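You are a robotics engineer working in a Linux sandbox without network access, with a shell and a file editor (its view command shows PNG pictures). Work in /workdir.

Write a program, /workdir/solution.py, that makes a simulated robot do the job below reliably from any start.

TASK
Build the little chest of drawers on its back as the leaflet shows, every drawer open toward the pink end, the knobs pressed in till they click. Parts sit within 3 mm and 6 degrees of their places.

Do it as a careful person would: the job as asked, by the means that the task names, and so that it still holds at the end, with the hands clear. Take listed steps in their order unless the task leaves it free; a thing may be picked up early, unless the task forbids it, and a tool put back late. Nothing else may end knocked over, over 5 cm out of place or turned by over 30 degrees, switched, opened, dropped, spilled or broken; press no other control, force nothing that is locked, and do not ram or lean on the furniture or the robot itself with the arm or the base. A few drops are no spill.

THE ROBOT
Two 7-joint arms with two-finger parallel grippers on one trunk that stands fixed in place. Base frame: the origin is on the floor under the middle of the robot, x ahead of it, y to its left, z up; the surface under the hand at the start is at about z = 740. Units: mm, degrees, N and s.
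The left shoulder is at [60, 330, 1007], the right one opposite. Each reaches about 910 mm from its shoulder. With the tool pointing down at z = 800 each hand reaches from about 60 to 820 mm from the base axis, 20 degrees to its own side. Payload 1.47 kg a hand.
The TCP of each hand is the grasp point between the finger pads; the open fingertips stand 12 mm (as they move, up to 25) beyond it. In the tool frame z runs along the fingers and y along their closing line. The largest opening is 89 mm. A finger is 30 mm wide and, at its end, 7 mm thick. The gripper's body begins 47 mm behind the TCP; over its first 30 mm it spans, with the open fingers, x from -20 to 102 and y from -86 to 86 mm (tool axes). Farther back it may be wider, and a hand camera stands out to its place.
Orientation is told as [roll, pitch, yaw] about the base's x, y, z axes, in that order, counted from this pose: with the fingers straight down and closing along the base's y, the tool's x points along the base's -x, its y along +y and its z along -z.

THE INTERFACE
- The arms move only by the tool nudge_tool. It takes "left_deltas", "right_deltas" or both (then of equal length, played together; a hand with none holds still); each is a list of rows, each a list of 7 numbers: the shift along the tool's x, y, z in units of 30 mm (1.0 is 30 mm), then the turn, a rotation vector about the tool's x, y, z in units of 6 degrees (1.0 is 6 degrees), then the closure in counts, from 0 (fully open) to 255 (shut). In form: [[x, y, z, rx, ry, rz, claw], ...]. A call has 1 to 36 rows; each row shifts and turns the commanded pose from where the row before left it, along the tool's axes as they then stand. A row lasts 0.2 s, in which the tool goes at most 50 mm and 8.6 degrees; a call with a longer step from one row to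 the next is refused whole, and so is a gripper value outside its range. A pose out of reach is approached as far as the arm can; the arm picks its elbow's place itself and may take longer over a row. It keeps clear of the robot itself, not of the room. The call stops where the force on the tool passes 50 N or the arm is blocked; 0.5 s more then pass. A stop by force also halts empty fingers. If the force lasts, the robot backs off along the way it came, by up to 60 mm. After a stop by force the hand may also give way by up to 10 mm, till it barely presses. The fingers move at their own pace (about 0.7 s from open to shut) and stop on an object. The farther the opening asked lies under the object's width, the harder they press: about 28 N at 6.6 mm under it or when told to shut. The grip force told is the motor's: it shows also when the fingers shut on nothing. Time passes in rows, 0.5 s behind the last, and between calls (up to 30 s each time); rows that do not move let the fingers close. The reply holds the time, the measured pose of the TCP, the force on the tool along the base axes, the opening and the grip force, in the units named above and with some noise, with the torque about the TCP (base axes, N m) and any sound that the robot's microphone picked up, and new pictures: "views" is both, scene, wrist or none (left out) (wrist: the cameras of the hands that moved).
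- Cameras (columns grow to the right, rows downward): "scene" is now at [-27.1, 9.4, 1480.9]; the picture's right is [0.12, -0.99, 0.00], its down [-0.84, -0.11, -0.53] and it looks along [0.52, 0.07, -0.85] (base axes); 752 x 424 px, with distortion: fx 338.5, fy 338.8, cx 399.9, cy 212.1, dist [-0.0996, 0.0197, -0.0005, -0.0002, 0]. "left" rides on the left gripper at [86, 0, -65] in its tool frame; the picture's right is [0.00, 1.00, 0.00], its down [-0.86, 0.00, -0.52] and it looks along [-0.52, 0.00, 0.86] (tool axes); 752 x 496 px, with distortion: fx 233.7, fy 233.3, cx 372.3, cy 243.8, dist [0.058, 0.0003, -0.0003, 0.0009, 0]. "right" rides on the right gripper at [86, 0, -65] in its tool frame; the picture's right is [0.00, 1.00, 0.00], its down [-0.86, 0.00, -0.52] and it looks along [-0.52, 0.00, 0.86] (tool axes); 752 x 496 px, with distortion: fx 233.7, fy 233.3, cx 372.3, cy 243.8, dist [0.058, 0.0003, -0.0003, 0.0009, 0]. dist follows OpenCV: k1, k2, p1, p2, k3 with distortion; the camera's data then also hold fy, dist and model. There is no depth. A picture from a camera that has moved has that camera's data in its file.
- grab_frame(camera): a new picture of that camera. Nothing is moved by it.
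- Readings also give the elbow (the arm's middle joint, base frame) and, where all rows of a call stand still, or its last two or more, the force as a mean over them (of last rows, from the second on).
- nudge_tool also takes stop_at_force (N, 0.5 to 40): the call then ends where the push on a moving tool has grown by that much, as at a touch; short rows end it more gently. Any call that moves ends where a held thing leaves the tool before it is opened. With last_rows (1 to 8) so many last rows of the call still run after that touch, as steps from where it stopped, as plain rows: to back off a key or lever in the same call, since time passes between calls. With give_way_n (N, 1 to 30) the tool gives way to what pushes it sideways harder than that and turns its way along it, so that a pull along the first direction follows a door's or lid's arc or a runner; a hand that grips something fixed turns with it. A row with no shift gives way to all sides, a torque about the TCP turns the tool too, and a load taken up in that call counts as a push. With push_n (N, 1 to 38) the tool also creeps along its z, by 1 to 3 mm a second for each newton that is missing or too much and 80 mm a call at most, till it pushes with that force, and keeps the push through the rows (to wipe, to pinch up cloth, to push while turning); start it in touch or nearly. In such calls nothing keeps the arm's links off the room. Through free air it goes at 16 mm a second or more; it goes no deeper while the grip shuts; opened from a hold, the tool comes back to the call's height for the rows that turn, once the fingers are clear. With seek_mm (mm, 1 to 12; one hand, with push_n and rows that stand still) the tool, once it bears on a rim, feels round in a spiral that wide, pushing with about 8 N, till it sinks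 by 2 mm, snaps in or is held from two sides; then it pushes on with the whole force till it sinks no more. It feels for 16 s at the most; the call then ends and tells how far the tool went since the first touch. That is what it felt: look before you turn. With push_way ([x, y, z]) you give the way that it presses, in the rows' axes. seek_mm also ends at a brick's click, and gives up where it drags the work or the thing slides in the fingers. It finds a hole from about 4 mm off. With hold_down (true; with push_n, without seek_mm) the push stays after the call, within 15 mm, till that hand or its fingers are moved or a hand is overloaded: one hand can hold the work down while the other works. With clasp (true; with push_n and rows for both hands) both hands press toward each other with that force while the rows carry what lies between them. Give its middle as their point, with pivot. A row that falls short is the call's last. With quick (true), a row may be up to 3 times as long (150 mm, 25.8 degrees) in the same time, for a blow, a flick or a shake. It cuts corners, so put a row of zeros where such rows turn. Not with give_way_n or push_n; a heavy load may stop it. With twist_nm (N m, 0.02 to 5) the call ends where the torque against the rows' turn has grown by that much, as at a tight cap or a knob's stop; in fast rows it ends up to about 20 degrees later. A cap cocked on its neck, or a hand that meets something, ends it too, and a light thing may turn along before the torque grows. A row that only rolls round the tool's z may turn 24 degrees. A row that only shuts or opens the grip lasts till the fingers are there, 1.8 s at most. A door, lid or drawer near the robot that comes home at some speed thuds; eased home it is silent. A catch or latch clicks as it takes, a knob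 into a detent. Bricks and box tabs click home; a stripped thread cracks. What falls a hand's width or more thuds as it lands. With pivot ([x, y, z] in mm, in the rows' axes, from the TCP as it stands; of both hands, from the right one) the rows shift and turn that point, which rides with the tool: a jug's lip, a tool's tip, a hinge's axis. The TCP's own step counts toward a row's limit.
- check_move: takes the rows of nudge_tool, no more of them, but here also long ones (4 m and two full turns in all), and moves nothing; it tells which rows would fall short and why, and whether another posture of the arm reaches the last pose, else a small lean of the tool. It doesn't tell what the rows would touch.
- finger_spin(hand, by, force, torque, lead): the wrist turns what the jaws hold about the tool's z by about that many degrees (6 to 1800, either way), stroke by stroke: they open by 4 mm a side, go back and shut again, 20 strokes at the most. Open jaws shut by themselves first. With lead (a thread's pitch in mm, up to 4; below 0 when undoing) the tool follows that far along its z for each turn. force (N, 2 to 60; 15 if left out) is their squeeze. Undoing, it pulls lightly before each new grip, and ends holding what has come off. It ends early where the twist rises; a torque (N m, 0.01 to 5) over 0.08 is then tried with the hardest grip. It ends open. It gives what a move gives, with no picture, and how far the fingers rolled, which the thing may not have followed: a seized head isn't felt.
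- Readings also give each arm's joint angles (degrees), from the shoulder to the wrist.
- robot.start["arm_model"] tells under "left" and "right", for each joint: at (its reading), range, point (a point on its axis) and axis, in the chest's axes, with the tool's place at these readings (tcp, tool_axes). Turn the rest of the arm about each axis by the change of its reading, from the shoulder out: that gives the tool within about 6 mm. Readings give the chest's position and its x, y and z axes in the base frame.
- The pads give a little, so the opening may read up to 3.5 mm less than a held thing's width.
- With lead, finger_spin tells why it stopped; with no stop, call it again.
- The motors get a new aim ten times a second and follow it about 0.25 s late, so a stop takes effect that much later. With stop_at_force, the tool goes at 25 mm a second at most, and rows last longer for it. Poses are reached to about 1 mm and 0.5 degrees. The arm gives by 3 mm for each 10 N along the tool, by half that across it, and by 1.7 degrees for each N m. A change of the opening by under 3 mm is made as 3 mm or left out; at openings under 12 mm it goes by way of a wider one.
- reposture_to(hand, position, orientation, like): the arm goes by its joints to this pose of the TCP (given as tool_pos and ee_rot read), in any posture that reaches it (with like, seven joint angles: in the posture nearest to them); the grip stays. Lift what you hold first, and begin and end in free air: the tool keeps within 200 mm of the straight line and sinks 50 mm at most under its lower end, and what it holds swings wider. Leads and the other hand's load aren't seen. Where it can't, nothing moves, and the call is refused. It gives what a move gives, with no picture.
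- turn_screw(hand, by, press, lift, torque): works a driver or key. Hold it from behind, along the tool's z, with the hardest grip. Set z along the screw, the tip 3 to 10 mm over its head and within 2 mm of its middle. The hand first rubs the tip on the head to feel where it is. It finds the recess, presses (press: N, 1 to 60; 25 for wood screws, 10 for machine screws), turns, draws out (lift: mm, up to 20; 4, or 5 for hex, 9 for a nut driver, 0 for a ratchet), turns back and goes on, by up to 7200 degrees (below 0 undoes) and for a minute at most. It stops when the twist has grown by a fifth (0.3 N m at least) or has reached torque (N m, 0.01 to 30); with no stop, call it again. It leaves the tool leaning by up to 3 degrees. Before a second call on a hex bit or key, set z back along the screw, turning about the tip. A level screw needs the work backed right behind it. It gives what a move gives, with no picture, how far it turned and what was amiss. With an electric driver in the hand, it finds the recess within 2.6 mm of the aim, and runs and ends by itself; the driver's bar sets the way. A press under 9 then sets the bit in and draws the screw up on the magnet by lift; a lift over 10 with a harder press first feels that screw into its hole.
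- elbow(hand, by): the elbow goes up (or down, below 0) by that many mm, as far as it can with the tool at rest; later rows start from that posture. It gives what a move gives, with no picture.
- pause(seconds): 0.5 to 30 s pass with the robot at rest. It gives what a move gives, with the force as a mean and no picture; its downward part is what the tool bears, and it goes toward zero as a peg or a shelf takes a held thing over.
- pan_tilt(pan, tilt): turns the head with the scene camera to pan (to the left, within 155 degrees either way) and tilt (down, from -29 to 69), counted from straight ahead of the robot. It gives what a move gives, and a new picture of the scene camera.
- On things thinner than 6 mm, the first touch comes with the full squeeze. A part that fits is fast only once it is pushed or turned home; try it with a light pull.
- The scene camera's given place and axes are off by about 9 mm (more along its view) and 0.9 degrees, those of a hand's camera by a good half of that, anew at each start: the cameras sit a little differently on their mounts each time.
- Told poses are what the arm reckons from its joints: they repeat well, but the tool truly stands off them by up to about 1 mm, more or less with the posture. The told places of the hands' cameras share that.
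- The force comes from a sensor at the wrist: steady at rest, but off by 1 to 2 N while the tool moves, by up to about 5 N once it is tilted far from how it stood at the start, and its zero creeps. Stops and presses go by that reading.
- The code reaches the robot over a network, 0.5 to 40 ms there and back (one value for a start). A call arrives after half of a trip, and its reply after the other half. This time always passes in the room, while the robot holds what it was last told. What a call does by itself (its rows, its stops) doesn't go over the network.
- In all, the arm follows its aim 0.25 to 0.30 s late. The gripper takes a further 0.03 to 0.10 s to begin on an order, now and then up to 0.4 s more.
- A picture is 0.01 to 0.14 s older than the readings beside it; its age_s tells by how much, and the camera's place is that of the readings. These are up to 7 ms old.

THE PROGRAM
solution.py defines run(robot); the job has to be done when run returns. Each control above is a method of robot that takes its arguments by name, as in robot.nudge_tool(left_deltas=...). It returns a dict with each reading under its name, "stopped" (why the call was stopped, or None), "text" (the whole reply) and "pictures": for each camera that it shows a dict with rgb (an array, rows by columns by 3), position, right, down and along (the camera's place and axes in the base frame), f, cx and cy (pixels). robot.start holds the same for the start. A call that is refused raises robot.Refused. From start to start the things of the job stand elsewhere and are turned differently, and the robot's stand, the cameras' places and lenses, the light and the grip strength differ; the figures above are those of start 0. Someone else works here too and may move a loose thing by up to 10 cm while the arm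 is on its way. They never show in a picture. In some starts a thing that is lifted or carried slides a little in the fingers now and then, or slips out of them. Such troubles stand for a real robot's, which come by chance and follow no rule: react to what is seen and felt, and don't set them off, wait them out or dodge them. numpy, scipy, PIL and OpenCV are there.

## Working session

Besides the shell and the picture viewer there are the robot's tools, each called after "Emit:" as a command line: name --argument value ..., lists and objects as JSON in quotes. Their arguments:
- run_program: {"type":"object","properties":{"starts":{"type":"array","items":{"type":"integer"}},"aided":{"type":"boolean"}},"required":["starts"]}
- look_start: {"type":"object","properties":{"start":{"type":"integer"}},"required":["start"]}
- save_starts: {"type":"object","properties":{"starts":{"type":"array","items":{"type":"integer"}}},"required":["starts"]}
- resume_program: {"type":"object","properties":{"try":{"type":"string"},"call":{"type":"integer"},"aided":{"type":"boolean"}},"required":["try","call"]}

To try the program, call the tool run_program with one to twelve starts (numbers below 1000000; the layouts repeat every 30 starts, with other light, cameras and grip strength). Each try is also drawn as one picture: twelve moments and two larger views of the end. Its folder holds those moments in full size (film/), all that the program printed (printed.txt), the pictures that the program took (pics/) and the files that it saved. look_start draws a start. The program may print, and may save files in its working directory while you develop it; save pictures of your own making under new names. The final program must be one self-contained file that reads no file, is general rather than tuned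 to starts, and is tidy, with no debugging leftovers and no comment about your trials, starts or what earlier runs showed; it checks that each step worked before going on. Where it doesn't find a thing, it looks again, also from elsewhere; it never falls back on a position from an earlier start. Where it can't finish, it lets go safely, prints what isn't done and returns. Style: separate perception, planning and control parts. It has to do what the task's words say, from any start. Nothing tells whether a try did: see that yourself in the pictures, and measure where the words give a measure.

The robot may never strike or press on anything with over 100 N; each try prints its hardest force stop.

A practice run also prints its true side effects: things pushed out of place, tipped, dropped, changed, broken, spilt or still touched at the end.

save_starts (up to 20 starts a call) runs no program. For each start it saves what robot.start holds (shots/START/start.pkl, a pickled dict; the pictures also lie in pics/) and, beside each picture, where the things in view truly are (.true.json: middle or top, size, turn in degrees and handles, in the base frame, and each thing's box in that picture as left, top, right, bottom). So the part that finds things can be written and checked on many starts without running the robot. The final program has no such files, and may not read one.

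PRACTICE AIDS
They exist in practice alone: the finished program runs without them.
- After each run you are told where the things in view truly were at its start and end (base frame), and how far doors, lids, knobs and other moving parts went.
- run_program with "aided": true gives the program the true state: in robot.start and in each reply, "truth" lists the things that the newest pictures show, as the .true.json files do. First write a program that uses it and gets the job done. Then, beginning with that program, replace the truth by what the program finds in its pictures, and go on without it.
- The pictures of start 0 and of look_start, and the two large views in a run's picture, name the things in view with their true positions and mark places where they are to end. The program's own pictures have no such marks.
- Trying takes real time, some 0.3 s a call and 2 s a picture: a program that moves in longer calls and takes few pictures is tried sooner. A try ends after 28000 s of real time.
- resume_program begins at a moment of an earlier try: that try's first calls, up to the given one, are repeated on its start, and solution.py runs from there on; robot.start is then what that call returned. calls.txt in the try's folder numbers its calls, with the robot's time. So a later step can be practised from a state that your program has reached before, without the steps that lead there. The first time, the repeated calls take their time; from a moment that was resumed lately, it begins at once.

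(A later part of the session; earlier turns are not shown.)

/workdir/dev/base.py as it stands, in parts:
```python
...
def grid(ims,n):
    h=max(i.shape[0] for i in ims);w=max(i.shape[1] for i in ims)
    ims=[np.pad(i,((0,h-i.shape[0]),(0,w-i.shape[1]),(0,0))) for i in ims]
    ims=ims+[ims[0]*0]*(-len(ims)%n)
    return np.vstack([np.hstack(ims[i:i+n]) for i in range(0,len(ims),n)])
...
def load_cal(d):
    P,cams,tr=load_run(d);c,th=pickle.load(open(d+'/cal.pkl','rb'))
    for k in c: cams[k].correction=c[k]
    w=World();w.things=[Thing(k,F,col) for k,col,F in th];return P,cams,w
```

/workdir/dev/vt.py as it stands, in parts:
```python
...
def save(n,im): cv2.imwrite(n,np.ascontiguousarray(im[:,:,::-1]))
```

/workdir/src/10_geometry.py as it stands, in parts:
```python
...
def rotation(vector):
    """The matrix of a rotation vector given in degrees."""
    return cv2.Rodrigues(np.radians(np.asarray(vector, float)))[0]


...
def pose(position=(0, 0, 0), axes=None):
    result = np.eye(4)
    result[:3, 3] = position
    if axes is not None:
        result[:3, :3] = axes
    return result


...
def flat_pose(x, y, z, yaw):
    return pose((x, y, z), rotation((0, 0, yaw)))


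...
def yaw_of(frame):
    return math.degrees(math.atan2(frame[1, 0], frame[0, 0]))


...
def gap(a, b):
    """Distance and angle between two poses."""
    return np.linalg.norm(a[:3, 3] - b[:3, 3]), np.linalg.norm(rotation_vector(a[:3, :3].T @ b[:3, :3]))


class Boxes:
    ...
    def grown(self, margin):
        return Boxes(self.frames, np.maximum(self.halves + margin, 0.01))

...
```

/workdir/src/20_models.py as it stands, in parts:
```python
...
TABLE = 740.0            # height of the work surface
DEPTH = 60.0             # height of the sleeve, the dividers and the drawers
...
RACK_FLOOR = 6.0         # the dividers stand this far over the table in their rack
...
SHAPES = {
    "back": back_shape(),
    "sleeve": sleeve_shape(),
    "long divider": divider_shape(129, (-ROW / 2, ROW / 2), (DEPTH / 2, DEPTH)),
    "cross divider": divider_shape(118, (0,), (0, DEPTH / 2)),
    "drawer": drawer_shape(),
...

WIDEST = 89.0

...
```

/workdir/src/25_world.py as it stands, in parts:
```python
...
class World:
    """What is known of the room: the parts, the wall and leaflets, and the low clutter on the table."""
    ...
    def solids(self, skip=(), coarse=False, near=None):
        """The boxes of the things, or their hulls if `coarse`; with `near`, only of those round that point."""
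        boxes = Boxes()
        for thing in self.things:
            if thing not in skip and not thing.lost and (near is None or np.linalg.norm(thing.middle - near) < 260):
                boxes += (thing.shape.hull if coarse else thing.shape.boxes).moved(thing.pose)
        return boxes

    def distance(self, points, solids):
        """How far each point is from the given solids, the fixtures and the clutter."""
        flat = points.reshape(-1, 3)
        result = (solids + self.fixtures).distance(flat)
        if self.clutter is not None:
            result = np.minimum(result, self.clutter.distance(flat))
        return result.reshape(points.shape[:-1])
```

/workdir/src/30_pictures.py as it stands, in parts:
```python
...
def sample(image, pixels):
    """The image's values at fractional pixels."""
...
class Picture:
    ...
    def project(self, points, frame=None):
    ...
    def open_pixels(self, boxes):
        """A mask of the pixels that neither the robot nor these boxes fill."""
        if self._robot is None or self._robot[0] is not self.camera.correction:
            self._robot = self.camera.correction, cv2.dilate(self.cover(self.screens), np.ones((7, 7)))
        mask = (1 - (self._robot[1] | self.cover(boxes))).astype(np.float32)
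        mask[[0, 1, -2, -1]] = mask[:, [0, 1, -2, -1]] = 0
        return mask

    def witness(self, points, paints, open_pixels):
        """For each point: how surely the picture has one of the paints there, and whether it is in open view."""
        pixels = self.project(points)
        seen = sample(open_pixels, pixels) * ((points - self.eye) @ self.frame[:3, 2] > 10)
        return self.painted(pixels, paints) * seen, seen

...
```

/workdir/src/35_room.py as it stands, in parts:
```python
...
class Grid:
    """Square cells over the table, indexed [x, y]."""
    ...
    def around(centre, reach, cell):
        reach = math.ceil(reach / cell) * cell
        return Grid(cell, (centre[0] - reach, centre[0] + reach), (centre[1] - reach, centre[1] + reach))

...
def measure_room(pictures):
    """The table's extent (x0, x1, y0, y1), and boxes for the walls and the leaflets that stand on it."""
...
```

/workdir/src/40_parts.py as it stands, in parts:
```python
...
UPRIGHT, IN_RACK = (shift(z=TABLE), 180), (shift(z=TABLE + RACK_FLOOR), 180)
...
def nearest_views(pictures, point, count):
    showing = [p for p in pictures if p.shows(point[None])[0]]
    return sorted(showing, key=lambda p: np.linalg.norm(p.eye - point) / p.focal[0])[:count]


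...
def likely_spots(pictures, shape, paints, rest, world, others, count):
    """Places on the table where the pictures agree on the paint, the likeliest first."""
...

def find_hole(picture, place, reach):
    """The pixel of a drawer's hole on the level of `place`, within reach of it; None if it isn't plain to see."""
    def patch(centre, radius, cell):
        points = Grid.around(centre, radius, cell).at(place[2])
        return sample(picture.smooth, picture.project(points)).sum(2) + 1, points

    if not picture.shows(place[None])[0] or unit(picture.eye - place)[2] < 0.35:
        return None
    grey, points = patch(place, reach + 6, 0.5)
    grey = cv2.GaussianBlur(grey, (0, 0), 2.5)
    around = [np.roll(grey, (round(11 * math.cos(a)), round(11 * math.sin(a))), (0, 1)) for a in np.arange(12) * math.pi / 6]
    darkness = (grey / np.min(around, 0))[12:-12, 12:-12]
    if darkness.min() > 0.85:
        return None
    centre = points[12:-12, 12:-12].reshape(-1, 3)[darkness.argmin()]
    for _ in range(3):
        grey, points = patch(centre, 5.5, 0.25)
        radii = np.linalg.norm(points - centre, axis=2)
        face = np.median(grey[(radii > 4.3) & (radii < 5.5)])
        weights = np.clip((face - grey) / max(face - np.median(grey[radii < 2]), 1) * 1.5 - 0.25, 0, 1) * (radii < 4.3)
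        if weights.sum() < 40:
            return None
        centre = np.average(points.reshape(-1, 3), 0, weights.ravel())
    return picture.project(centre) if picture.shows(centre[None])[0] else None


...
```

```bash
cd /workdir && cat src/50_motion_planning.py src/70_control.py
```

```text
# ======================================================================================
# Planning: room for the hand and the arm, postures, and routes between them
# ======================================================================================

HAND_DOWN = np.diag([-1.0, 1.0, -1.0])


def tool_down(x, y, z, yaw):
    return flat_pose(x, y, z, yaw) @ pose(axes=HAND_DOWN)


def raised(frame, height):
    return shift(z=height) @ frame


def posture_cost(joints):
    """Prefers a raised elbow and joints well inside their ranges."""
    def beyond(values, limit):
        return np.maximum(values - limit, 0)

    q = joints.T
    return ((q[2] / 60) ** 2 + (beyond(np.abs(q[0]), 70) / 40) ** 2 + (beyond(np.abs(q[6]), 135) / 15) ** 2
            + (beyond(np.abs(q[4]), 140) / 20) ** 2 + (beyond(-q[5], 60) / 20) ** 2 + (beyond(q[5], 125) / 20) ** 2
            + (beyond(q[3], 150) / 15) ** 2 + (beyond(-q[3], -50) / 20) ** 2 + (beyond(-q[1], 45) / 25) ** 2)


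class MotionPlanner:
    """Answers where a hand fits, how its arm can stand there, and how it gets there."""

    def __init__(self, world, hands):
        self.world, self.hands = world, hands

    def room_for(self, shape, frame, skip=()):
        """How far a shape at that pose keeps from everything but the table and the things skipped."""
        points = apply(frame, shape.skin)
        if points[:, 2].min() < TABLE - 0.5:
            return points[:, 2].min() - TABLE
        near = [t for t in self.world.things
                if t not in skip and not t.lost and np.linalg.norm(t.middle - frame[:3, 3]) < 260]
        room = self.world.distance(points, self.world.solids(skip, near=frame[:3, 3])).min()
        if near:
            skins = np.concatenate([apply(t.pose, t.shape.skin) for t in near])
            room = min(room, shape.boxes.moved(frame).distance(skins).min())
        return room

    def room_for_hand(self, tools, opening, skip=()):
        return min(self.room_for(hand_shape(round(opening)), tool, skip) for tool in tools)

    @staticmethod
    def _outline(hand, tools, opening, cargo):
        """Points on the hand and its cargo for each of the tool's poses."""
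        points = hand_shape(round(opening)).skin[::5]
        if cargo is not None:
            points = np.vstack([points, apply(cargo[1], cargo[0].shape.hull.surface(30.0))])
        return points @ tools[:, :3, :3].transpose(0, 2, 1) + tools[:, None, :3, 3]

    def room_for_arm(self, hand, joints, opening, cargo=None, whole=False):
        """For rows of joint angles: the arm's distance from the room and the robot; if `whole`, the hand's too."""
        tools, balls = hand.arm.body(joints)
        radii = ARM_BALLS[:, 4]
        outline = self._outline(hand, tools, opening, cargo)
        solids = self.world.solids([h.load for h in self.hands] + [cargo and cargo[0]], coarse=True)
        room = (np.minimum(self.world.distance(balls, solids), balls[:, :, 2] - TABLE) - radii).min(1)
        if whole:
            room = np.minimum(room, np.minimum(self.world.distance(outline, solids), outline[:, :, 2] - TABLE).min(1))

        def apart(points, sizes, others, other_sizes):
            distances = np.linalg.norm(points[:, :, None] - others[:, None], axis=3)
            return (distances - np.reshape(sizes, (-1, 1)) - other_sizes).min((1, 2))

        other, = [h for h in self.hands if h is not hand]
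        other_tool, other_balls = other.arm.body(other.joints)
        other_hand = (hand_shape(round(other.opening)).boxes.moved(other_tool[0]) + STAND)
        rooms = [room, apart(balls, radii, other_balls, radii), apart(outline, 0, other_balls, radii),
                 apart(outline, 0, balls[:, :7], radii[:7]), apart(balls[:, 8:], radii[8:], balls[:, :2], radii[:2]),
                 other_hand.distance(outline.reshape(-1, 3)).reshape(len(tools), -1).min(1),
                 (other_hand.distance(balls[:, 2:].reshape(-1, 3)).reshape(len(tools), -1) - radii[2:]).min(1)]
        return np.min(rooms, 0)

    def stance(self, hand, tools, opening=WIDEST, cargo=None):
        """The best posture at the first pose from which the arm goes straight on to the others, and its cost."""
        options = [hand.arm.postures(tool) for tool in tools]
        if not all(len(o) for o in options):
            return None, math.inf
        first = options[0][np.argsort(posture_cost(options[0]))[:160:2]]
        cost, current = np.zeros(len(first)), first
        for others in [first] + options[1:]:
            jumps = np.linalg.norm(current[:, None] - others[None], axis=2)
            current = others[jumps.argmin(1)]
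            room = self.room_for_arm(hand, current, opening, cargo)
            cost = np.maximum(cost, posture_cost(current) + (np.maximum(50 - room, 0) / 18) ** 2)
            cost[(room < 10) | (jumps.min(1) > 70)] = math.inf
        best = np.argmin(cost + np.linalg.norm(first - hand.joints, axis=1) / 400)
        return (first[best], cost[best]) if cost[best] < 12 else (None, math.inf)

    def route(self, hand, goal, attempt=0):
        """Postures that lead the arm by its joints to the goal, clear of everything; None if none is found."""
        start, cargo = hand.joints, hand.cargo
        ends = self.room_for_arm(hand, np.array([start, goal]), hand.opening, cargo, True)

        def steps(a, b, size):
            return np.linspace(a, b, int(np.abs(b - a).max() / size) + 2)

        def free(stops):
            path = np.concatenate([steps(a, b, 4.0) for a, b in zip(stops, stops[1:])])
            away = [np.abs(path - end).max(1) for end in (start, goal)]
            needed = np.min([np.full(len(path), 22.0)] + [e - 3 + 0.5 * a for e, a in zip(ends, away)], 0)
            return (self.room_for_arm(hand, path, hand.opening, cargo, True) > needed).all()

        def lifted(joints, height):
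            options = hand.arm.postures(raised(hand.arm.body(joints)[0][0], height))
            return options[np.linalg.norm(options - joints, axis=1).argmin()] if len(options) else joints

        def candidates():
            yield []
            for height in (60, 140):
                yield [lifted((start + goal) / 2, height)]
                yield [lifted(start, height), lifted(goal, height)]
            dice = np.random.default_rng(attempt)
            low, high = hand.arm.limits[:, 0] + 12, hand.arm.limits[:, 1] - 12
            for k in range(150):
                middle = np.clip((start + goal) / 2 + dice.normal(0, 12 + k / 5, 7), low, high)
                yield [lifted(start, 60), middle, lifted(goal, 60)] if k % 2 else [middle]

        for vias in itertools.islice(candidates(), attempt, None):
            stops = [start] + vias + [goal]
            if free(stops):
                return [q for a, b in zip(stops, stops[1:]) for q in steps(a, b, 100.0)[1:]]
        return None

# ======================================================================================
# Control: the robot and its hands
# ======================================================================================


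class Failed(Exception):
    """A step did not work out; the message says how."""


class Rig:
    """The robot, with its latest readings."""

    def __init__(self, robot):
        self.robot, self.readings = robot, dict(robot.start)
        self.head = Camera()
        self.hands = [Hand(self, "left"), Hand(self, "right")]

    def call(self, control, **arguments):
        try:
            reply = getattr(self.robot, control)(**arguments)
        except self.robot.Refused as refusal:
            raise Failed(f"{control} was refused: {refusal}") from refusal
        self.readings.update(reply)
        return reply

    def screens(self, but=None):
        """Boxes round the arms and hands, which hide what lies behind them."""
        boxes = Boxes()
        for hand in self.hands:
            if hand is not but:
                balls = hand.arm.body(hand.joints)[1][0]
                boxes += Boxes([pose(b) for b in balls], np.tile(ARM_BALLS[:, 4:], 3))
                boxes += hand_shape(round(hand.opening)).boxes.moved(hand.tool).grown(10)
        return boxes

    def overview(self, pan=None, tilt=None):
        """A picture of the scene camera, after turning the head if that is asked."""
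        reply = self.call("grab_frame", camera="scene") if pan is None else self.call("pan_tilt", pan=pan, tilt=tilt)
        return Picture(reply["pictures"]["scene"], self.head, screens=self.screens())


class Hand:
    """One arm with its gripper and camera. `aim` is the commanded pose, `grip` the load's pose in the tool's axes."""

    def __init__(self, rig, side):
        self.rig, self.side = rig, side
        chest = pose(rig.readings["chest position"], np.array(rig.readings["chest axes"]).T)
        self.arm = Arm(rig.readings["arm_model"][side], chest)
        self.camera = Camera()
        self.aim = self.tool
        self.claw = 0.0
        self.load = self.grip = None

    def _reading(self, name):
        return np.array(self.rig.readings[f"{self.side}_{name}"], float)

    @property
    def tool(self):
        axes = Rotation.from_euler("xyz", self._reading("ee_rot"), degrees=True).as_matrix()
        return pose(self._reading("tool_pos"), axes @ HAND_DOWN)

    @property
    def joints(self):
        return self._reading("joint angles")

    @property
    def opening(self):
        return float(self._reading("opening"))

    @property
    def force(self):
        return self._reading("force")

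    @property
    def cargo(self):
        return None if self.load is None else (self.load, self.grip)

    def _play(self, rows, **options):
        rows = [[float(v) for v in row] + [float(self.claw)] for row in rows]
        return self.rig.call("nudge_tool", **{f"{self.side}_deltas": rows}, **options)

    def move(self, *targets, step=25.0, rest=0, **options):
        """Goes straight from pose to pose. Gives the reason if it was stopped on the way."""
        rows, frames = [], [self.aim]
        for target in targets:
            start = frames[-1]
            way, swing = target[:3, 3] - start[:3, 3], rotation_vector(inverse(start) @ target)
            count = max(1, math.ceil(np.linalg.norm(way) / step), math.ceil(np.linalg.norm(swing) / 6))
            for k in range(1, count + 1):
                rows.append([*(way @ frames[-1][:3, :3] / count / 30), *(swing / count / 6)])
                frames.append(pose(start[:3, 3] + way * k / count, start[:3, :3] @ rotation(swing * k / count)))
        rows += [[0] * 6] * rest
        for first in range(0, len(rows), 36):
            stopped = self._play(rows[first:first + 36], **options)["stopped"]
            if stopped:
                self.aim = self._aim_after_stop(stopped, frames)
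                return stopped
        self.aim = frames[-1]
        return None

    def _aim_after_stop(self, reason, frames):
        tool = self.tool
        if "row's line" not in reason:
            return tool
        options = []
        for start, end in zip(frames, frames[1:]):
            way = end[:3, 3] - start[:3, 3]
            share = np.clip((tool[:3, 3] - start[:3, 3]) @ way / max(way @ way, 1e-9), 0, 1)
            options.append(pose(start[:3, 3] + share * way, end[:3, :3]))
        return min(options, key=lambda frame: gap(frame, tool)[0])

    def press(self, force, rows=3, **options):
        """Creeps down until it pushes with that force. Gives the reply."""
        way = [float(v) for v in -self.aim[2, :3]]
        reply = self._play([[0] * 6] * rows, push_n=force, push_way=way, **options)
        self.aim = self.tool if "seek_mm" in options else raised(self.aim, self.tool[2, 3] - self.aim[2, 3])
        return reply

    def set_opening(self, opening):
        self.claw = float(np.clip(255 * (1 - opening / WIDEST), 0, 255))
        self._play([[0] * 6])

    def reposture(self, joints, target=None):
        target = self.arm.body(joints)[0][0] if target is None else target
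        angles = Rotation.from_matrix(target[:3, :3] @ HAND_DOWN).as_euler("xyz", degrees=True)
        reply = self.rig.call("reposture_to", hand=self.side, position=[float(v) for v in target[:3, 3]],
                              orientation=[float(v) for v in angles], like=[float(v) for v in joints])
        self.aim = self.tool if reply["stopped"] else target
        return reply["stopped"]

    def look(self):
        """A picture of the hand's camera, taken with the arm at rest."""
        reply = self._play([[0] * 6], views="wrist")
        data = reply["pictures"].get(self.side) or self.rig.call("grab_frame", camera=self.side)["pictures"][self.side]
        tool = self.tool
        own = (finger_boxes(self.opening) + PALM).grown(1.0).moved(tool)
        return Picture(data, self.camera, tool, own + self.rig.screens(but=self))
```

```bash
cd /workdir && cat dev/base.py dev/x_common.py dev/x2.py dev/p5.py dev/p4.py dev/x1.py
```

```text
import glob,sys,pickle,json,time,os
os.chdir('/workdir')
for _f in sorted(glob.glob('src/*.py')): exec(compile(open(_f).read(),_f,'exec'))
sys.path.insert(0,'dev'); import vt
np.set_printoptions(suppress=True,precision=2,linewidth=170)
def overlay(p,items,k=2,box=None,gamma=1):
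    im=cv2.resize(p.rgb,None,fx=k,fy=k,interpolation=cv2.INTER_CUBIC)
    if gamma!=1: im=(255*(im/255.)**gamma).astype(np.uint8)
    for it in items:
        if isinstance(it,np.ndarray): uv=p.project(it);col=(255,255,0)
        else: o=Outline(p,*it);uv=p.project(apply(it[1],o.points));col=(255,0,0)
        for u in uv: cv2.circle(im,(int(round((u[0]+.5)*k-.5)),int(round((u[1]+.5)*k-.5))),1 if k>2 else 0,col,-1)
    if box: im=im[box[1]*k:box[3]*k,box[0]*k:box[2]*k]
    return im
def box_edges(B,sp=2):
    out=[]
    for F,h in zip(B.frames,B.halves):
        for a,b in np.array(wire_box(h[0],h[1],-h[2],h[2])):
            out.append(apply(F,np.linspace(a,b,int(np.linalg.norm(a-b)/sp)+2)))
    return np.concatenate(out)
def grid(ims,n):
    h=max(i.shape[0] for i in ims);w=max(i.shape[1] for i in ims)
    ims=[np.pad(i,((0,h-i.shape[0]),(0,w-i.shape[1]),(0,0))) for i in ims]
    ims=ims+[ims[0]*0]*(-len(ims)%n)
    return np.vstack([np.hstack(ims[i:i+n]) for i in range(0,len(ims),n)])
exec(open('dev/x_common.py').read())
def load_run(d):
    """pictures of a run in the order taken, with fresh cameras"""
    log,extra=pickle.load(open(d+'/log.pkl','rb'));cams={k:Camera() for k in ('scene','left','right')};out=[]
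    files=[(f[:-5],np.array(json.load(open(f))['position'])) for f in sorted(glob.glob(d+'/pics/*.json')) if 'true' not in f]
    k=0
    for e in log:
        c=[i for i,(f,p) in enumerate(files) if np.abs(p-e['position']).max()<.06 and (i>=k or 'pics/000' in f)]
        if not c: out.append(None);continue
        f=files[c[0]][0];k=max(k,c[0]+1);name=f.split('_')[-1]
        p=Picture(vt.load(f),cams[name],e['tool'],Boxes(*e['screens']));p.name=name;p.file=f;p.logged=e['correction'];p.index=len(out);out.append(p)
    return out,cams,extra
PCOL=dict(table=(0,90,0),pink=(255,100,200),white=(255,255,255),teal=(0,220,220),blue=(40,40,255),board=(200,180,120),brass=(255,60,0),gold=(255,220,0))
def paintview(p):
    h,w=p.rgb.shape[:2];px=np.stack(np.meshgrid(np.arange(w),np.arange(h)),-1).astype(np.float32);o=np.zeros((h,w,3))
    for k,c in PCOL.items():
        m=p.painted(px,[k])[...,None];o=o*(1-m)+m*c
    return o.astype(np.uint8)
def load_cal(d):
    P,cams,tr=load_run(d);c,th=pickle.load(open(d+'/cal.pkl','rb'))
    for k in c: cams[k].correction=c[k]
    w=World();w.things=[Thing(k,F,col) for k,col,F in th];return P,cams,w

import pickle
np.set_printoptions(suppress=True,precision=2,linewidth=200)
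KINDS={'gold chest back':'back','blue chest sleeve':'sleeve','two-slot divider':'long divider','one-slot divider':'cross divider','drawer knob':'knob'}
def truth_things(items):
    out=[]
    for t in items:
        c=np.array(t['centre'],float);n=t['name']
        if n=='drawer knob':
            a=rotation((0,0,t['yaw']))[:,0];F=pose(c-6.5*a,np.array([UP,np.cross(-a,UP),-a]).T);out.append(Thing('knob',F))
        elif n in KINDS or n.endswith('little drawer'):
            k=KINDS.get(n,'drawer');out.append(Thing(k,flat_pose(c[0],c[1],c[2]-t['size'][2]/2,t['yaw']),n.split()[0] if k=='drawer' else None))
    return out
def truth_world(items):
    w=World();seen=set()
    for t in truth_things(items):
        key=tuple(np.round(t.middle))
        if key not in seen: seen.add(key);w.things.append(t)
    l=w.find('long divider');x0,y0=l[0].pose[:2,3] if l else (489,300)
    w.fixtures=Boxes.spanning((-400,1400,y0+180,y0+400,0,2500),(x0+39,x0+79,y0-520,y0-302,740,752))+Boxes.spanning((0,200,-203,203,0,290)).moved(shift(x0+130,y0-142,740)@turn(y=25))
    return w
def travel(pl,h,target,also=()):
    q,c=pl.stance(h,[target,*also],h.opening,h.cargo)
    if q is None: print('no stance',h.side,target[:3,3]);return False
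    r=pl.route(h,q)
    if r is None: print('no route');return False
    t0=h.rig.readings['time_s']
    for k,j in enumerate(r):
        s=h.reposture(j,target if k==len(r)-1 else None)
        if s or np.abs(h.joints-j).max()>4: print('  rep',s,j,h.joints-j)
    print(h.side,'at',target[:3,3],'q',np.round(q),'cost %.1f'%c,'n',len(r),'dt %.1f'%(h.rig.readings['time_s']-t0))
    return True
def err(h,T=None):
    T=h.aim if T is None else T
    return np.r_[h.tool[:3,3]-T[:3,3],rotation_vector(h.tool[:3,:3]@T[:3,:3].T)]
LOG=[]
_init=Picture.__init__
def _logged(self,data,camera,tool=None,screens=None):
    _init(self,data,camera,tool,screens);self.index=len(LOG)
    LOG.append(dict(position=np.array(data['position']),tool=tool,screens=(self.screens.frames,self.screens.halves),correction=camera.correction.copy()))
def dump_log(extra=None): pickle.dump((LOG,extra),open('log.pkl','wb'))
Picture.__init__=_logged
def vantage(target,yaw,height):
    return tool_down(target[0],target[1],TABLE+height,yaw)@shift(x=0.3*(height+35)-86)
def run(robot):
    rig=Rig(robot);L,R=rig.hands
    tr=robot.start['truth'];tr=tr['things'] if isinstance(tr,dict) else tr
    w=truth_world(tr);pl=MotionPlanner(w,rig.hands)
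    def park(h): travel(pl,h,tool_down(290,320 if h is L else -350,1090,90 if h is L else -90))
    park(L);park(R)
    rig.overview(5,54);tr=rig.readings['truth'];tr=tr['things'] if isinstance(tr,dict) else tr
    w=truth_world(tr);pl.world=w
    C=np.mean([t.middle for t in w.find('drawer')],0);B=w.find('back')[0].middle
    def view(h,P,yaw,height):
        for k in np.arange(0,.6,.06):
            Q=P+k*(h.arm.shoulder-P);T=vantage(Q,yaw,height)
            if pl.room_for_hand([T],89)>25 and pl.stance(h,[T])[1]<3:
                if travel(pl,h,T): h.look();return
        print('no view',h.side,yaw)
    S=(w.find('sleeve')[0].middle+w.find('long divider')[0].middle)/2
    view(L,S,100,230);view(L,C+(0,40,0),45,170);view(L,C+(0,40,0),180,210);view(L,C+(0,40,0),-90,160);view(L,B,-90,220);park(L)
    view(R,C,-90,170);view(R,C+(200,0,0),-40,220);view(R,C+(60,0,0),180,210);view(R,C,90,160);view(R,(B+C)/2+(120,0,0),45,220)
    dump_log(tr)
exec(open('dev/base.py').read())
for d in sys.argv[1:]:
    P,cams,T=load_cal(d);w=World();w.extent,w.fixtures=measure_room(P[1:]);w.things=[t for t in T.things if t.kind not in('knob','long divider','cross divider')];K=Tracker(w)
    out=[]
    for kind in ('long divider','cross divider','cross divider'):
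        t=Thing(kind,np.eye(4));t.lost=True;w.things.append(t);t0=time.time()
        f=search(P[1:],kind,None,RESTS[kind][:1],w,[t],4)
        ok=K.seek(t,P[1:],RESTS[kind][:1]);c=min([u for u in T.things if 'div' in u.kind],key=lambda u:np.linalg.norm(u.middle-t.middle))
        fl=[K._fit(Thing(k,t.pose),t.pose,P[1:])[1] for k in ('long divider','cross divider')] if not t.__setattr__('lost',True) else 0;t.lost=False
        print(d[-3:],kind,ok,c.kind,(t.middle-c.middle),np.array([a[0] for a in f]),np.array(fl),round(time.time()-t0,1))
exec(open('dev/base.py').read())
from scipy.optimize import minimize
for s in (22,27,12):
    P,cams,T=load_cal(f'runs/008_start{s}');T.extent,T.fixtures=measure_room(P[1:])
    F=T.fixtures.frames[-1]@shift(-200,0,-95);h=T.fixtures.halves[-1];foot=F[0,3]+3
    def pts(v):
        M=shift(v[0],0,740)@turn(y=v[3]);z=np.arange(5,260,5.)
        A=apply(M,np.r_[np.c_[0*z,0*z+v[1],z],np.c_[0*z,0*z+v[2],z]]);y=np.arange(v[1]+5,v[2]-5,8);B=np.c_[0*y+v[0],y,0*y+740]
        return np.r_[A,B],np.r_[np.tile(M[:3,2],(len(A),1)),np.tile((0,1,0),(len(B),1))]
    def sc(v):
        Q,t=pts(v);s=0
        for p in P[1:]:
            uv=p.project(Q);n=unit(p.project(Q+t)-uv)[:,::-1]*(1,-1);ok=p.inside(uv)&((Q-p.eye)@p.frame[:3,2]>10)
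            a=p.painted(uv+2*n,['table']);b=p.painted(uv-2*n,['table']);s+=(np.abs(a-b)*p.edge_strength(uv,n)*ok).sum()
        return s
    best=max(((sc((foot+dx,F[1,3]-h[1]+5+dy,F[1,3]-h[1]+5+dy+420,l)),dx,dy,l) for dx in (-2,0,2,4) for dy in range(-4,12,2) for l in range(8,34,2)))
    v=np.array([foot+best[1],F[1,3]-h[1]+5+best[2],F[1,3]-h[1]+425+best[2],best[3]],float)
    v[2]=max((sc((v[0],v[1],y,v[3])),y) for y in np.arange(v[2]-40,v[2]+20,1))[1]
    r=minimize(lambda u:-sc(u),v,method='Nelder-Mead',options=dict(initial_simplex=v+np.r_[np.zeros((1,4)),np.eye(4)*1.5]));print(s,foot,F[1,3]-h[1],F[1,3]+h[1],r.x,r.fun)
# knob close-up
c=vt.load('runs/007_start1/pics/077_right');vt.save('v/a.png',cv2.resize(c['rgb'][170:250,400:510],None,fx=9,fy=9,interpolation=cv2.INTER_CUBIC))

def run(robot):
    rig=Rig(robot);L,R=rig.hands
    tr=robot.start['truth'];tr=tr['things'] if isinstance(tr,dict) else tr
    w=truth_world(tr);pl=MotionPlanner(w,rig.hands);log=[]
    travel(pl,L,tool_down(300,330,1080,90));travel(pl,R,tool_down(300,-380,1080,-90))
    # drift of the posture in nudges
    for yaw in (90,180,-60):
        T=tool_down(430,156,950,yaw);travel(pl,L,T);q=L.joints
        L.move(raised(T,-100),rest=1);print(' down',L.joints-q,err(L));L.move(T,rest=1);print(' up',L.joints-q,err(L))
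    # fine motion on the bare table
    P=tool_down(330,150,765,90);travel(pl,L,raised(P,100));L.set_opening(0);L.move(raised(P,12),rest=2);print('hover',err(L))
    for i in range(6):
        L.move(raised(P,8),raised(P,6),rest=2);a=err(L)
        r=L.press(4,rows=3);print('creep',a,'->',err(L,P),L.force,r['stopped'] and r['stopped'][:90],r['time_s'])
    for i in range(6):
        L.move(raised(P,6),rest=2);a=err(L)
        s=L.move(raised(P,-4),step=2,stop_at_force=3);print('guard',a,'->',err(L,P),L.force,rig.readings['time_s'])
    L.move(raised(P,8),rest=2)
    for i in range(8):
        a=err(L,P);d=np.array([-a[0],-a[1],0]);L.move(shift(*d)@L.aim,rest=2);print('small',d,'->',err(L,P))
    L.move(raised(P,100));L.set_opening(89)
    p=L.look();print('look ok',p.eye)
    travel(pl,L,tool_down(300,330,1080,90))
    # knob
    k=min(w.find('knob'),key=lambda t:np.linalg.norm(t.middle[:2]-(558,18))) if False else Thing('knob',None)
    a=rotation((0,0,-151))[:,0];k.pose=pose(np.array([558,18,747.])-6.5*a,np.array([UP,np.cross(-a,UP),-a]).T)
    ph=math.radians(8);tx=-a*math.cos(ph)-UP*math.sin(ph);tz=a*math.sin(ph)-UP*math.cos(ph)
    G=pose(k.pose[:3,3],np.array([tx,np.cross(tz,tx),tz]).T)@shift(9.5,0,-(25-3.2))
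    travel(pl,R,raised(G,120),[G]);R.set_opening(28);R.move(raised(G,30));log.append(('k0',R.look()))
    R.move(raised(G,3),step=10);R.move(G,step=2,stop_at_force=3);R.set_opening(0);print('grip',R.opening,err(R,G));log.append(('k1',R.look()))
    R.load,R.grip=k,inverse(R.tool)@k.pose;R.move(raised(G,130));log.append(('k2',R.look()))
    d=[t for t in w.find('drawer','pink') if t.middle[0]>400][0];best=[]
    for az in range(0,360,10):
        K=flat_pose(*d.pose[:2,3],800+KNOB_COLLAR,az);T=K@inverse(R.grip)
        q,c=pl.stance(R,[raised(T,70),T],14,R.cargo);room=pl.room_for_hand([T],14,[k,d])
        if q is not None: best.append((c+max(0,20-room)/5,az,T));print(az,np.round(q),round(c,1),round(room))
    _,az,T=min(best,key=lambda b:b[0]);travel(pl,R,raised(T,70),[T]);q=R.joints
    R.move(raised(T,9),rest=2);print('hover',R.joints-q,err(R));log.append(('k3',R.look()))
    s=R.move(raised(T,-1),step=1,stop_at_force=4);print('down',err(R,T),R.force,s);log.append(('k4',R.look()))
    r=R.press(12,seek_mm=3);print('seek',err(R,T),R.force,r['stopped'],r['text'][-400:]);log.append(('k5',R.look()))
    r=R.press(30,rows=8);print('press',err(R,T),R.force,r['stopped'],r['text'][-300:]);log.append(('k6',R.look()))
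    print({k:v for k,v in r.items() if 'sound' in k or 'hear' in k},list(r.keys()))
    R.set_opening(24);log.append(('k7',R.look()));R.move(raised(T,60));log.append(('k8',R.look()))
    pickle.dump([(n,p.tool,p.told) for n,p in log],open('log.pkl','wb'))
```

View /workdir/start0/pics/000_scene.png

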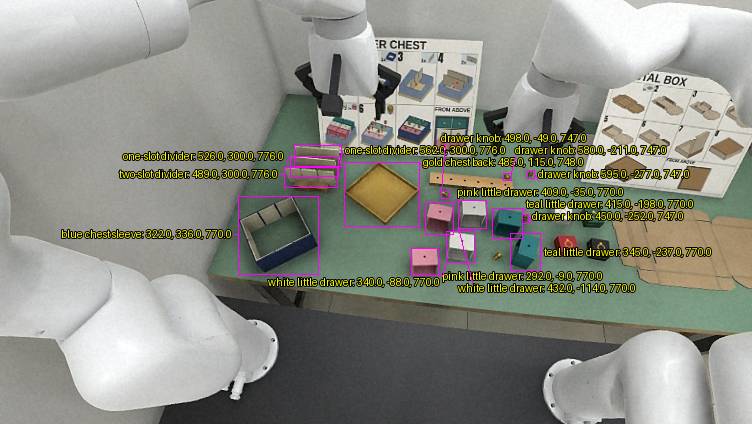

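```bash
cd /workdir && cat > dev/p6.py <<'EOF'
exec(open('dev/base.py').read())
ims=[]
for s in (2,7,12,17,22,27):
    P,cams,T=load_cal(f'runs/008_start{s}')
    D=[t for t in T.things if 'div' in t.kind]
    print(s,[(t.kind[:2],np.round(t.pose[:3,3],1).tolist(),round(yaw_of(t.pose),1)) for t in D])
    c=np.mean([t.middle for t in D],0)
    for p in nearest_views(P[1:],c,2):
        u=np.round(p.project(c)).astype(int);im=np.pad(p.rgb,((200,200),(200,200),(0,0)))[u[1]+200-85:u[1]+200+85,u[0]+200-100:u[0]+200+100]
        ims.append(cv2.resize(im,None,fx=2,fy=2,interpolation=cv2.INTER_CUBIC))
vt.save('v/a.png',grid(ims,4))
EOF
python3 dev/p6.py; ls shots | head -40; cat dev/vt.py
```

```text
2 [('lo', [640.7, 350.1, 746.0], -90.0), ('cr', [676.2, 350.0, 746.0], -90.1), ('cr', [712.2, 350.1, 746.0], -90.0)]
7 [('lo', [490.2, 399.8, 746.0], -90.2), ('cr', [525.9, 399.8, 746.0], -90.3), ('cr', [562.0, 399.7, 746.0], -90.3)]
12 [('lo', [588.9, 400.1, 746.0], -90.0), ('cr', [625.3, 400.1, 746.0], -90.2), ('cr', [660.5, 400.0, 746.0], -90.2)]
17 [('lo', [539.6, 299.7, 746.0], -90.0), ('cr', [575.8, 299.9, 746.0], -90.0), ('cr', [609.5, 299.9, 746.0], -90.0)]
22 [('lo', [589.9, 400.4, 746.0], -90.2), ('cr', [625.4, 399.9, 746.0], -90.1), ('cr', [661.8, 399.9, 746.0], -90.0)]
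27 [('lo', [490.1, 300.0, 746.0], -90.1), ('cr', [526.4, 299.8, 746.0], -90.2), ('cr', [561.1, 299.7, 746.0], -90.0)]
0
1
10
11
12
13
14
15
16
17
18
19
2
20
21
22
23
24
25
26
27
28
29
3
4
5
6
7
8
9
import numpy as np, cv2, json, pickle
def load(path):
    c=json.load(open(path+'.json')); c={k:(np.array(v) if isinstance(v,list) else v) for k,v in c.items()}
    c['rgb']=cv2.imread(path+'.png')[:,:,::-1].copy(); return c
def proj(c,P):
    R=np.array([c['right'],c['down'],c['along']]); Q=(np.asarray(P,float)-c['position'])@R.T
    x=Q[...,0]/Q[...,2];y=Q[...,1]/Q[...,2];k1,k2,p1,p2,k3=c['dist'];r2=x*x+y*y;g=1+k1*r2+k2*r2*r2+k3*r2**3
    return np.stack([c['f']*(x*g+2*p1*x*y+p2*(r2+2*x*x))+c['cx'],c['fy']*(y*g+p1*(r2+2*y*y)+2*p2*x*y)+c['cy']],-1)
def rect(c,z,x0,x1,y0,y1,s):
    X,Y=np.meshgrid(np.arange(x1,x0,-s),np.arange(y1,y0,-s),indexing='ij')
    uv=proj(c,np.stack([X,Y,np.full(X.shape,z)],-1)).astype(np.float32)
    return cv2.remap(c['rgb'],uv[...,0],uv[...,1],cv2.INTER_CUBIC)
def save(n,im): cv2.imwrite(n,np.ascontiguousarray(im[:,:,::-1]))
```

View /workdir/v/a.png

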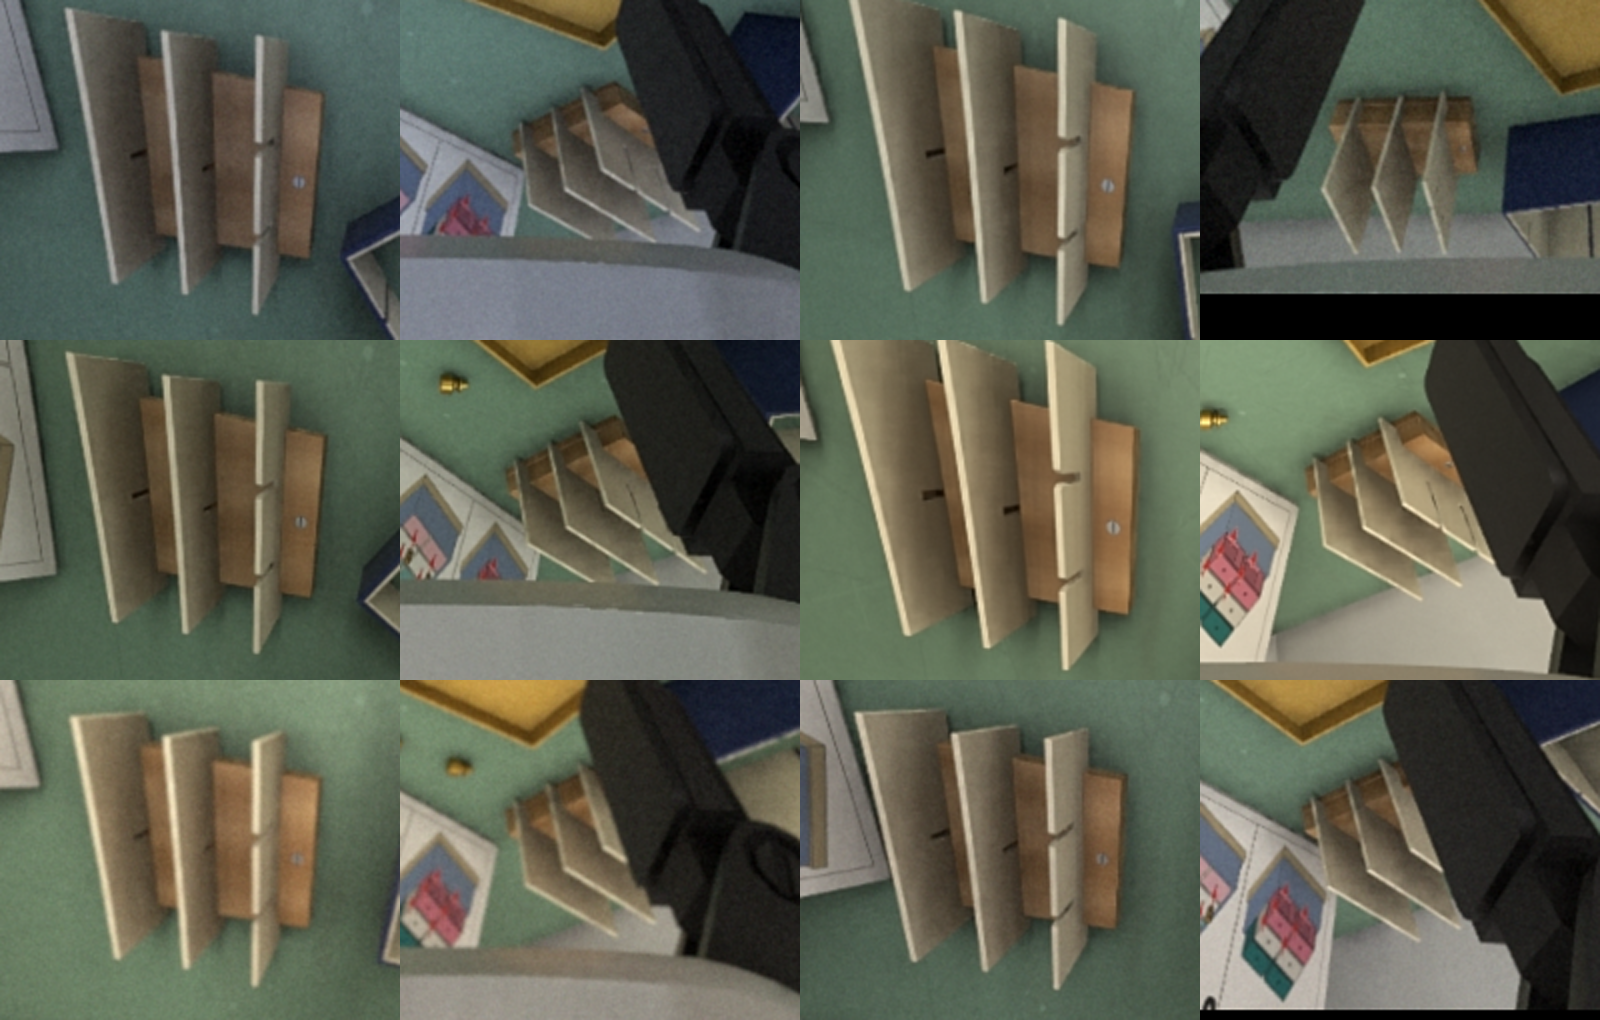

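```bash
cd /workdir && python3 - <<'EOF'
s=open('src/40_parts.py').read()
new='''def top_edges(pictures, spot, others, count, reach=130):
    """Boards that stand in the rack near a spot, found by their bright top edges, the plainest first.

    Each is given as its score and pose under each kind's name; the kinds differ in length and notches."""
    points = Grid.around(spot, reach, 1.0).at(TABLE + RACK_FLOOR + DEPTH)
    layers = []
    for picture in pictures:
        paint, seen = picture.witness(points, ["board", "white"], picture.open_pixels(others))
        light = np.log(sample(picture.smooth, picture.project(points)).sum(2) + 6)
        sharpness = picture.focal[0] / np.linalg.norm(picture.eye - points[reach, reach])
        layers.append((np.dstack([light, cv2.dilate(paint, np.ones((5, 5))), seen]).astype(np.float32), sharpness ** 2))
    line = np.c_[np.arange(-70, 71), np.zeros(141), np.full(141, DEPTH - 1)]
    kernels = {kind: np.float32(SHAPES[kind].boxes.distance(line) < 0)[:, None] / 118 for kind in DIVIDERS}
    yaws, scores = np.arange(0, 180, 1.5), {kind: [] for kind in DIVIDERS}
    for yaw in yaws:
        total, weight = 0, 1e-3
        for layer, trust in layers:
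            turned = cv2.warpAffine(layer, cv2.getRotationMatrix2D((reach, reach), -yaw, 1), layer.shape[:2])
            light, paint, seen = np.moveaxis(turned, 2, 0)
            rise = light - np.maximum(np.roll(light, 4, 1), np.roll(light, -4, 1))
            total, weight = total + trust * (2 * np.clip(rise / 0.1, 0, 1) * paint - seen), weight + trust * seen
        for kind, kernel in kernels.items():
            scores[kind].append(cv2.filter2D(np.float32(total / weight), -1, kernel, borderType=cv2.BORDER_CONSTANT))
    scores = {kind: np.array(maps) for kind, maps in scores.items()}
    offsets = points[..., :2] - points[reach, reach, :2]
    places = np.array([offsets @ rotation((0, 0, yaw))[:2, :2].T for yaw in yaws], np.float32) + points[reach, reach, :2]
    merit, found = np.maximum(*scores.values()), []
    while len(found) < count and merit.max() > 0:
        k, i, j = np.unravel_index(merit.argmax(), merit.shape)
        first = max(i - 10, 0)
        rows = {kind: first + maps[k, first:i + 11, j].argmax() for kind, maps in scores.items()}
        found.append({kind: (scores[kind][k, row, j], flat_pose(*places[k, row, j], TABLE + RACK_FLOOR, yaws[k]))
                      for kind, row in rows.items()})
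        local = (places - places[k, i, j]) @ rotation((0, 0, yaws[k]))[:2, :2]
        merit[(np.abs(local) < (100, 15)).all(-1)] = 0
    return found


def find_hole('''
s=s.replace('def find_hole(',new,1)
open('src/40_parts.py','w').write(s)
s=open('src/20_models.py').read()
s=s.replace('''WIDEST = 89.0''','''DIVIDERS = ("long divider", "cross divider")

WIDEST = 89.0''')
open('src/20_models.py','w').write(s)
EOF
cat > dev/p7.py <<'EOF'
exec(open('dev/base.py').read())
for s in (2,7,12,17,22,27):
    P,cams,T=load_cal(f'runs/008_start{s}');w=World();w.extent,w.fixtures=measure_room(P[1:]);w.things=[t for t in T.things if t.kind not in('knob','long divider','cross divider')]
    D=[t for t in T.things if 'div' in t.kind];others=w.solids().grown(1.5)
    for name,pics in (('scene',P[:1]),('hands',P[1:])):
        t0=time.time()
        for spot in likely_spots(pics,SHAPES['sleeve'],['board'],IN_RACK[0],w,others,3):
            f=top_edges(nearest_views(pics,spot,3),spot,others,4)
            out=[]
            for e in f:
                k=max(e,key=lambda k:e[k][0]);c=min(D,key=lambda u:gap(u.pose,e[k][1])[0])
                out.append(f"{c.kind[:2]} {e[DIVIDERS[0]][0]:.2f}/{e[DIVIDERS[1]][0]:.2f} {np.round(e[k][1][:2,3]-c.pose[:2,3],0)} {yaw_of(e[k][1]):.0f}")
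            print(s,name,spot[:2],' | '.join(out))
        print('   t',round(time.time()-t0,1))
EOF
python3 dev/p7.py
```

```text
2 scene [682. 350.] lo 14.12/14.10 [-95. -16.] 39 | lo 10.22/9.89 [-26.  42.] 42 | lo 6.35/6.39 [-18.  33.] 23 | lo 4.12/4.09 [-88. -30.] 54
2 scene [ 916. -634.] cr 5.47/5.46 [  244. -1122.] 160 | cr 3.33/3.33 [  176. -1085.] 146 | cr 2.89/2.89 [  136. -1078.] 119 | cr 2.86/2.83 [  93. -999.] 119
2 scene [ 490. -496.] lo 0.51/0.51 [-227. -936.] 81 | lo 0.48/0.47 [-162. -931.] 129 | lo 0.47/0.47 [-244. -931.] 64 | lo 0.40/0.40 [-110. -928.] 98
   t 6.5
2 hands [682. 350.] cr 35.69/35.74 [ 103. -111.] 99 | cr 32.22/32.26 [ 93. -83.] 0 | cr 28.51/28.49 [ 79. -39.] 117 | cr 19.02/19.01 [  91. -135.] 87
2 hands [ 526. -472.] lo 5.94/6.00 [-127. -952.] 90 | lo 3.12/3.16 [-116. -912.] 63 | lo 2.19/2.17 [ -94. -969.] 129 | lo 2.21/2.19 [-139. -885.] 105
2 hands [ 532. -634.] lo 3.76/3.76 [-127. -992.] 90 | lo 3.21/3.14 [-127. -892.] 90 | lo 2.34/2.34 [-148. -988.] 69 | lo 2.47/2.47 [-113. -985.] 105
   t 8.3
7 scene [526. 398.] cr 38.45/38.58 [-1. 10.] 90 | cr 16.46/19.39 [100.  -4.] 16 | cr 8.11/8.20 [ 22. -12.] 0 | cr 13.24/12.29 [  1. 100.] 88
7 scene [ 340. -634.] lo 3.52/3.48 [  -3. -961.] 154 | lo 3.31/3.31 [ -25. -999.] 106 | lo 3.25/3.22 [ -94. -918.] 154 | lo 3.07/3.04 [ -51. -905.] 104
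7 scene [ 448. -400.] cr 4.00/4.00 [   5. -916.] 60 | lo 3.44/3.42 [   6. -948.] 53 | cr 2.99/2.99 [  15. -875.] 30 | lo 2.67/2.63 [ -14. -940.] 36
   t 7.7
7 hands [532. 404.] cr 116.70/116.70 [ 86. -63.] 13 | cr 107.71/107.72 [ -7. -86.] 13 | cr 49.23/49.23 [ 96. -76.] 0 | cr 46.77/46.73 [ -14. -103.] 28
7 hands [ 382. -544.] lo 0.78/0.78 [  -32. -1033.] 98 | lo 0.41/0.44 [-250. -986.] 45 | lo 0.35/0.40 [ -257. -1023.] 68 | lo 0.37/0.39 [-228. -847.] 86
7 hands [ 376. -424.] lo 0.37/0.40 [-225. -955.] 98 | lo -0.01/0.04 [-224. -678.] 82 | lo 0.00/0.00 [-151. -645.] 147 | lo 0.00/0.00 [ -60. -675.] 18
   t 8.5
12 scene [ 448. -466.] lo 0.75/0.72 [ -61. -967.] 94 | lo 0.72/0.71 [-114. -974.] 132 | lo 0.70/0.70 [-168. -986.] 90 | lo 0.69/0.69 [-148. -983.] 108
12 scene [622. 374.] cr 3.27/3.30 [-3. -4.] 90 | cr 3.22/3.22 [ 7. 31.] 45 | cr 3.13/3.13 [-12.  42.] 64 | cr 2.60/2.64 [-13.  32.] 57
12 scene [ 550. -418.] lo 0.62/0.73 [ -62. -950.] 94 | cr 0.41/0.41 [  16. -930.] 68 | lo 0.32/0.37 [-137. -972.] 102 | lo 0.30/0.35 [-193. -918.] 168
   t 7.4
12 hands [634. 404.] cr 106.57/106.62 [133. -67.] 18 | cr 105.88/105.86 [ 47. -95.] 18 | cr 72.39/72.39 [ 55. -80.] 0 | cr 30.21/30.26 [ 105. -113.] 96
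12 hands [ 814. -400.] cr 26.17/26.17 [  77. -723.] 119 | cr 25.45/25.43 [ 123. -809.] 119 | cr 11.69/11.69 [  62. -731.] 135 | cr 10.94/10.92 [ 134. -803.] 135
12 hands [ 484. -406.] cr 0.00/0.00 [ -14. -779.] 62 | cr 0.00/0.00 [ -19. -719.] 75 | lo -0.00/0.00 [-256. -750.] 110 | lo 0.00/0.00 [-220. -663.] 174
   t 7.2
17 scene [568. 278.] cr 0.69/0.76 [-10. -25.] 90 | cr 0.31/0.36 [ 102. -134.] 7 | lo 0.31/0.30 [-12. -23.] 90 | cr -0.04/0.08 [-10. -25.] 90
17 scene [ 496. -538.] lo 2.50/2.51 [-163. -919.] 96 | lo 1.98/1.80 [-172. -828.] 96 | lo 1.44/1.40 [ -15. -863.] 93 | lo 0.93/0.91 [-165. -820.] 172
17 scene [ 382. -538.] lo 0.84/0.84 [ -52. -950.] 90 | lo 0.58/0.64 [-142. -823.] 174 | lo 0.64/0.64 [-100. -896.] 90 | lo 0.54/0.55 [ -71. -868.] 132
   t 7.1
17 hands [580. 302.] lo 1.05/0.92 [-2. -1.] 90 | cr 0.90/1.02 [1. 1.] 90 | cr 0.85/0.98 [ 2. -1.] 90 | cr 0.53/0.57 [  -9. -119.] 53
17 hands [ 484. -484.] lo 3.56/3.56 [ -93. -884.] 141 | lo 3.26/3.30 [ -64. -897.] 105 | lo 3.17/3.17 [-119. -931.] 20 | lo 2.68/2.61 [-166. -825.] 141
17 hands [ 418. -580.] lo 1.00/1.00 [-125. -950.] 90 | lo 0.44/0.44 [-140. -949.] 75 | lo 0.35/0.35 [-108. -949.] 105 | lo 0.32/0.31 [-125. -859.] 90
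   t 8.5
22 scene [ 532. -418.] cr 4.42/4.42 [  -6. -916.] 54 | cr 4.39/4.35 [  11. -844.] 54 | cr 4.12/4.12 [ -10. -906.] 84 | cr 3.93/3.91 [  10. -822.] 64
22 scene [ 454. -502.] lo 2.65/2.63 [-114. -977.] 130 | lo 1.76/1.73 [ -63. -999.] 162 | lo 1.64/1.64 [-132. -996.] 0 | lo 1.58/1.58 [ -19. -996.] 0
22 scene [634. 386.] lo 66.66/66.19 [-75. -24.] 87 | lo 25.47/23.26 [ -77. -114.] 90 | lo 25.39/19.60 [-73.  67.] 90 | lo 14.92/14.88 [-46.  40.] 0
   t 7.3
22 hands [ 532. -388.] cr 29.11/29.29 [   2. -784.] 114 | cr 22.60/20.70 [   4. -697.] 110 | cr 8.35/8.34 [ -11. -786.] 99 | cr 7.29/7.29 [ -18. -693.] 96
22 hands [634. 410.] lo 3.24/3.30 [-76. -33.] 84 | lo 2.13/2.16 [-70.  58.] 90 | lo 1.82/1.83 [-76. -89.] 0 | lo 1.27/1.29 [-62. -23.] 101
22 hands [ 472. -484.] cr 0.00/0.00 [  -0. -815.] 75 | cr 0.00/0.00 [ -15. -808.] 84 | cr 0.00/0.00 [ -15. -896.] 44 | lo 0.00/0.00 [-118. -713.] 44
   t 8.2
27 scene [532. 296.] cr 0.79/0.95 [ 2. -4.] 90 | lo 0.82/0.67 [-1. -4.] 90 | cr 0.42/0.46 [ 5. -4.] 90 | cr 0.26/0.23 [104.  37.] 82
27 scene [ 346. -562.] lo 2.91/2.88 [-109. -999.] 164 | lo 1.91/1.89 [ -95. -990.] 0 | lo 1.66/1.66 [-198. -990.] 0 | lo 1.44/1.45 [  -91. -1019.] 148
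27 scene [ 472. -526.] lo 0.84/0.83 [-132. -824.] 0 | cr 0.80/0.80 [ -15. -930.] 123 | lo 0.75/0.71 [ -39. -863.] 142 | cr 0.71/0.71 [   4. -924.] 142
   t 7.3
27 hands [538. 308.] lo 40.08/40.06 [  3. 132.] 4 | cr 27.18/27.18 [ 23. 153.] 26 | lo 26.51/26.50 [ 15. 116.] 26 | cr 21.84/21.88 [ 25. 137.] 0
27 hands [ 382. -514.] lo 0.64/0.66 [-235. -877.] 92 | lo 0.51/0.52 [-234. -743.] 88 | lo 0.05/0.05 [-251. -780.] 106 | lo 0.04/0.04 [-251. -849.] 74
27 hands [ 376. -634.] lo 0.32/0.32 [ -243. -1037.] 90 | lo 0.28/0.28 [ -200. -1024.] 134 | lo 0.28/0.28 [-263. -958.] 134 | lo 0.20/0.20 [ -189. -1011.] 148
   t 8.5
```

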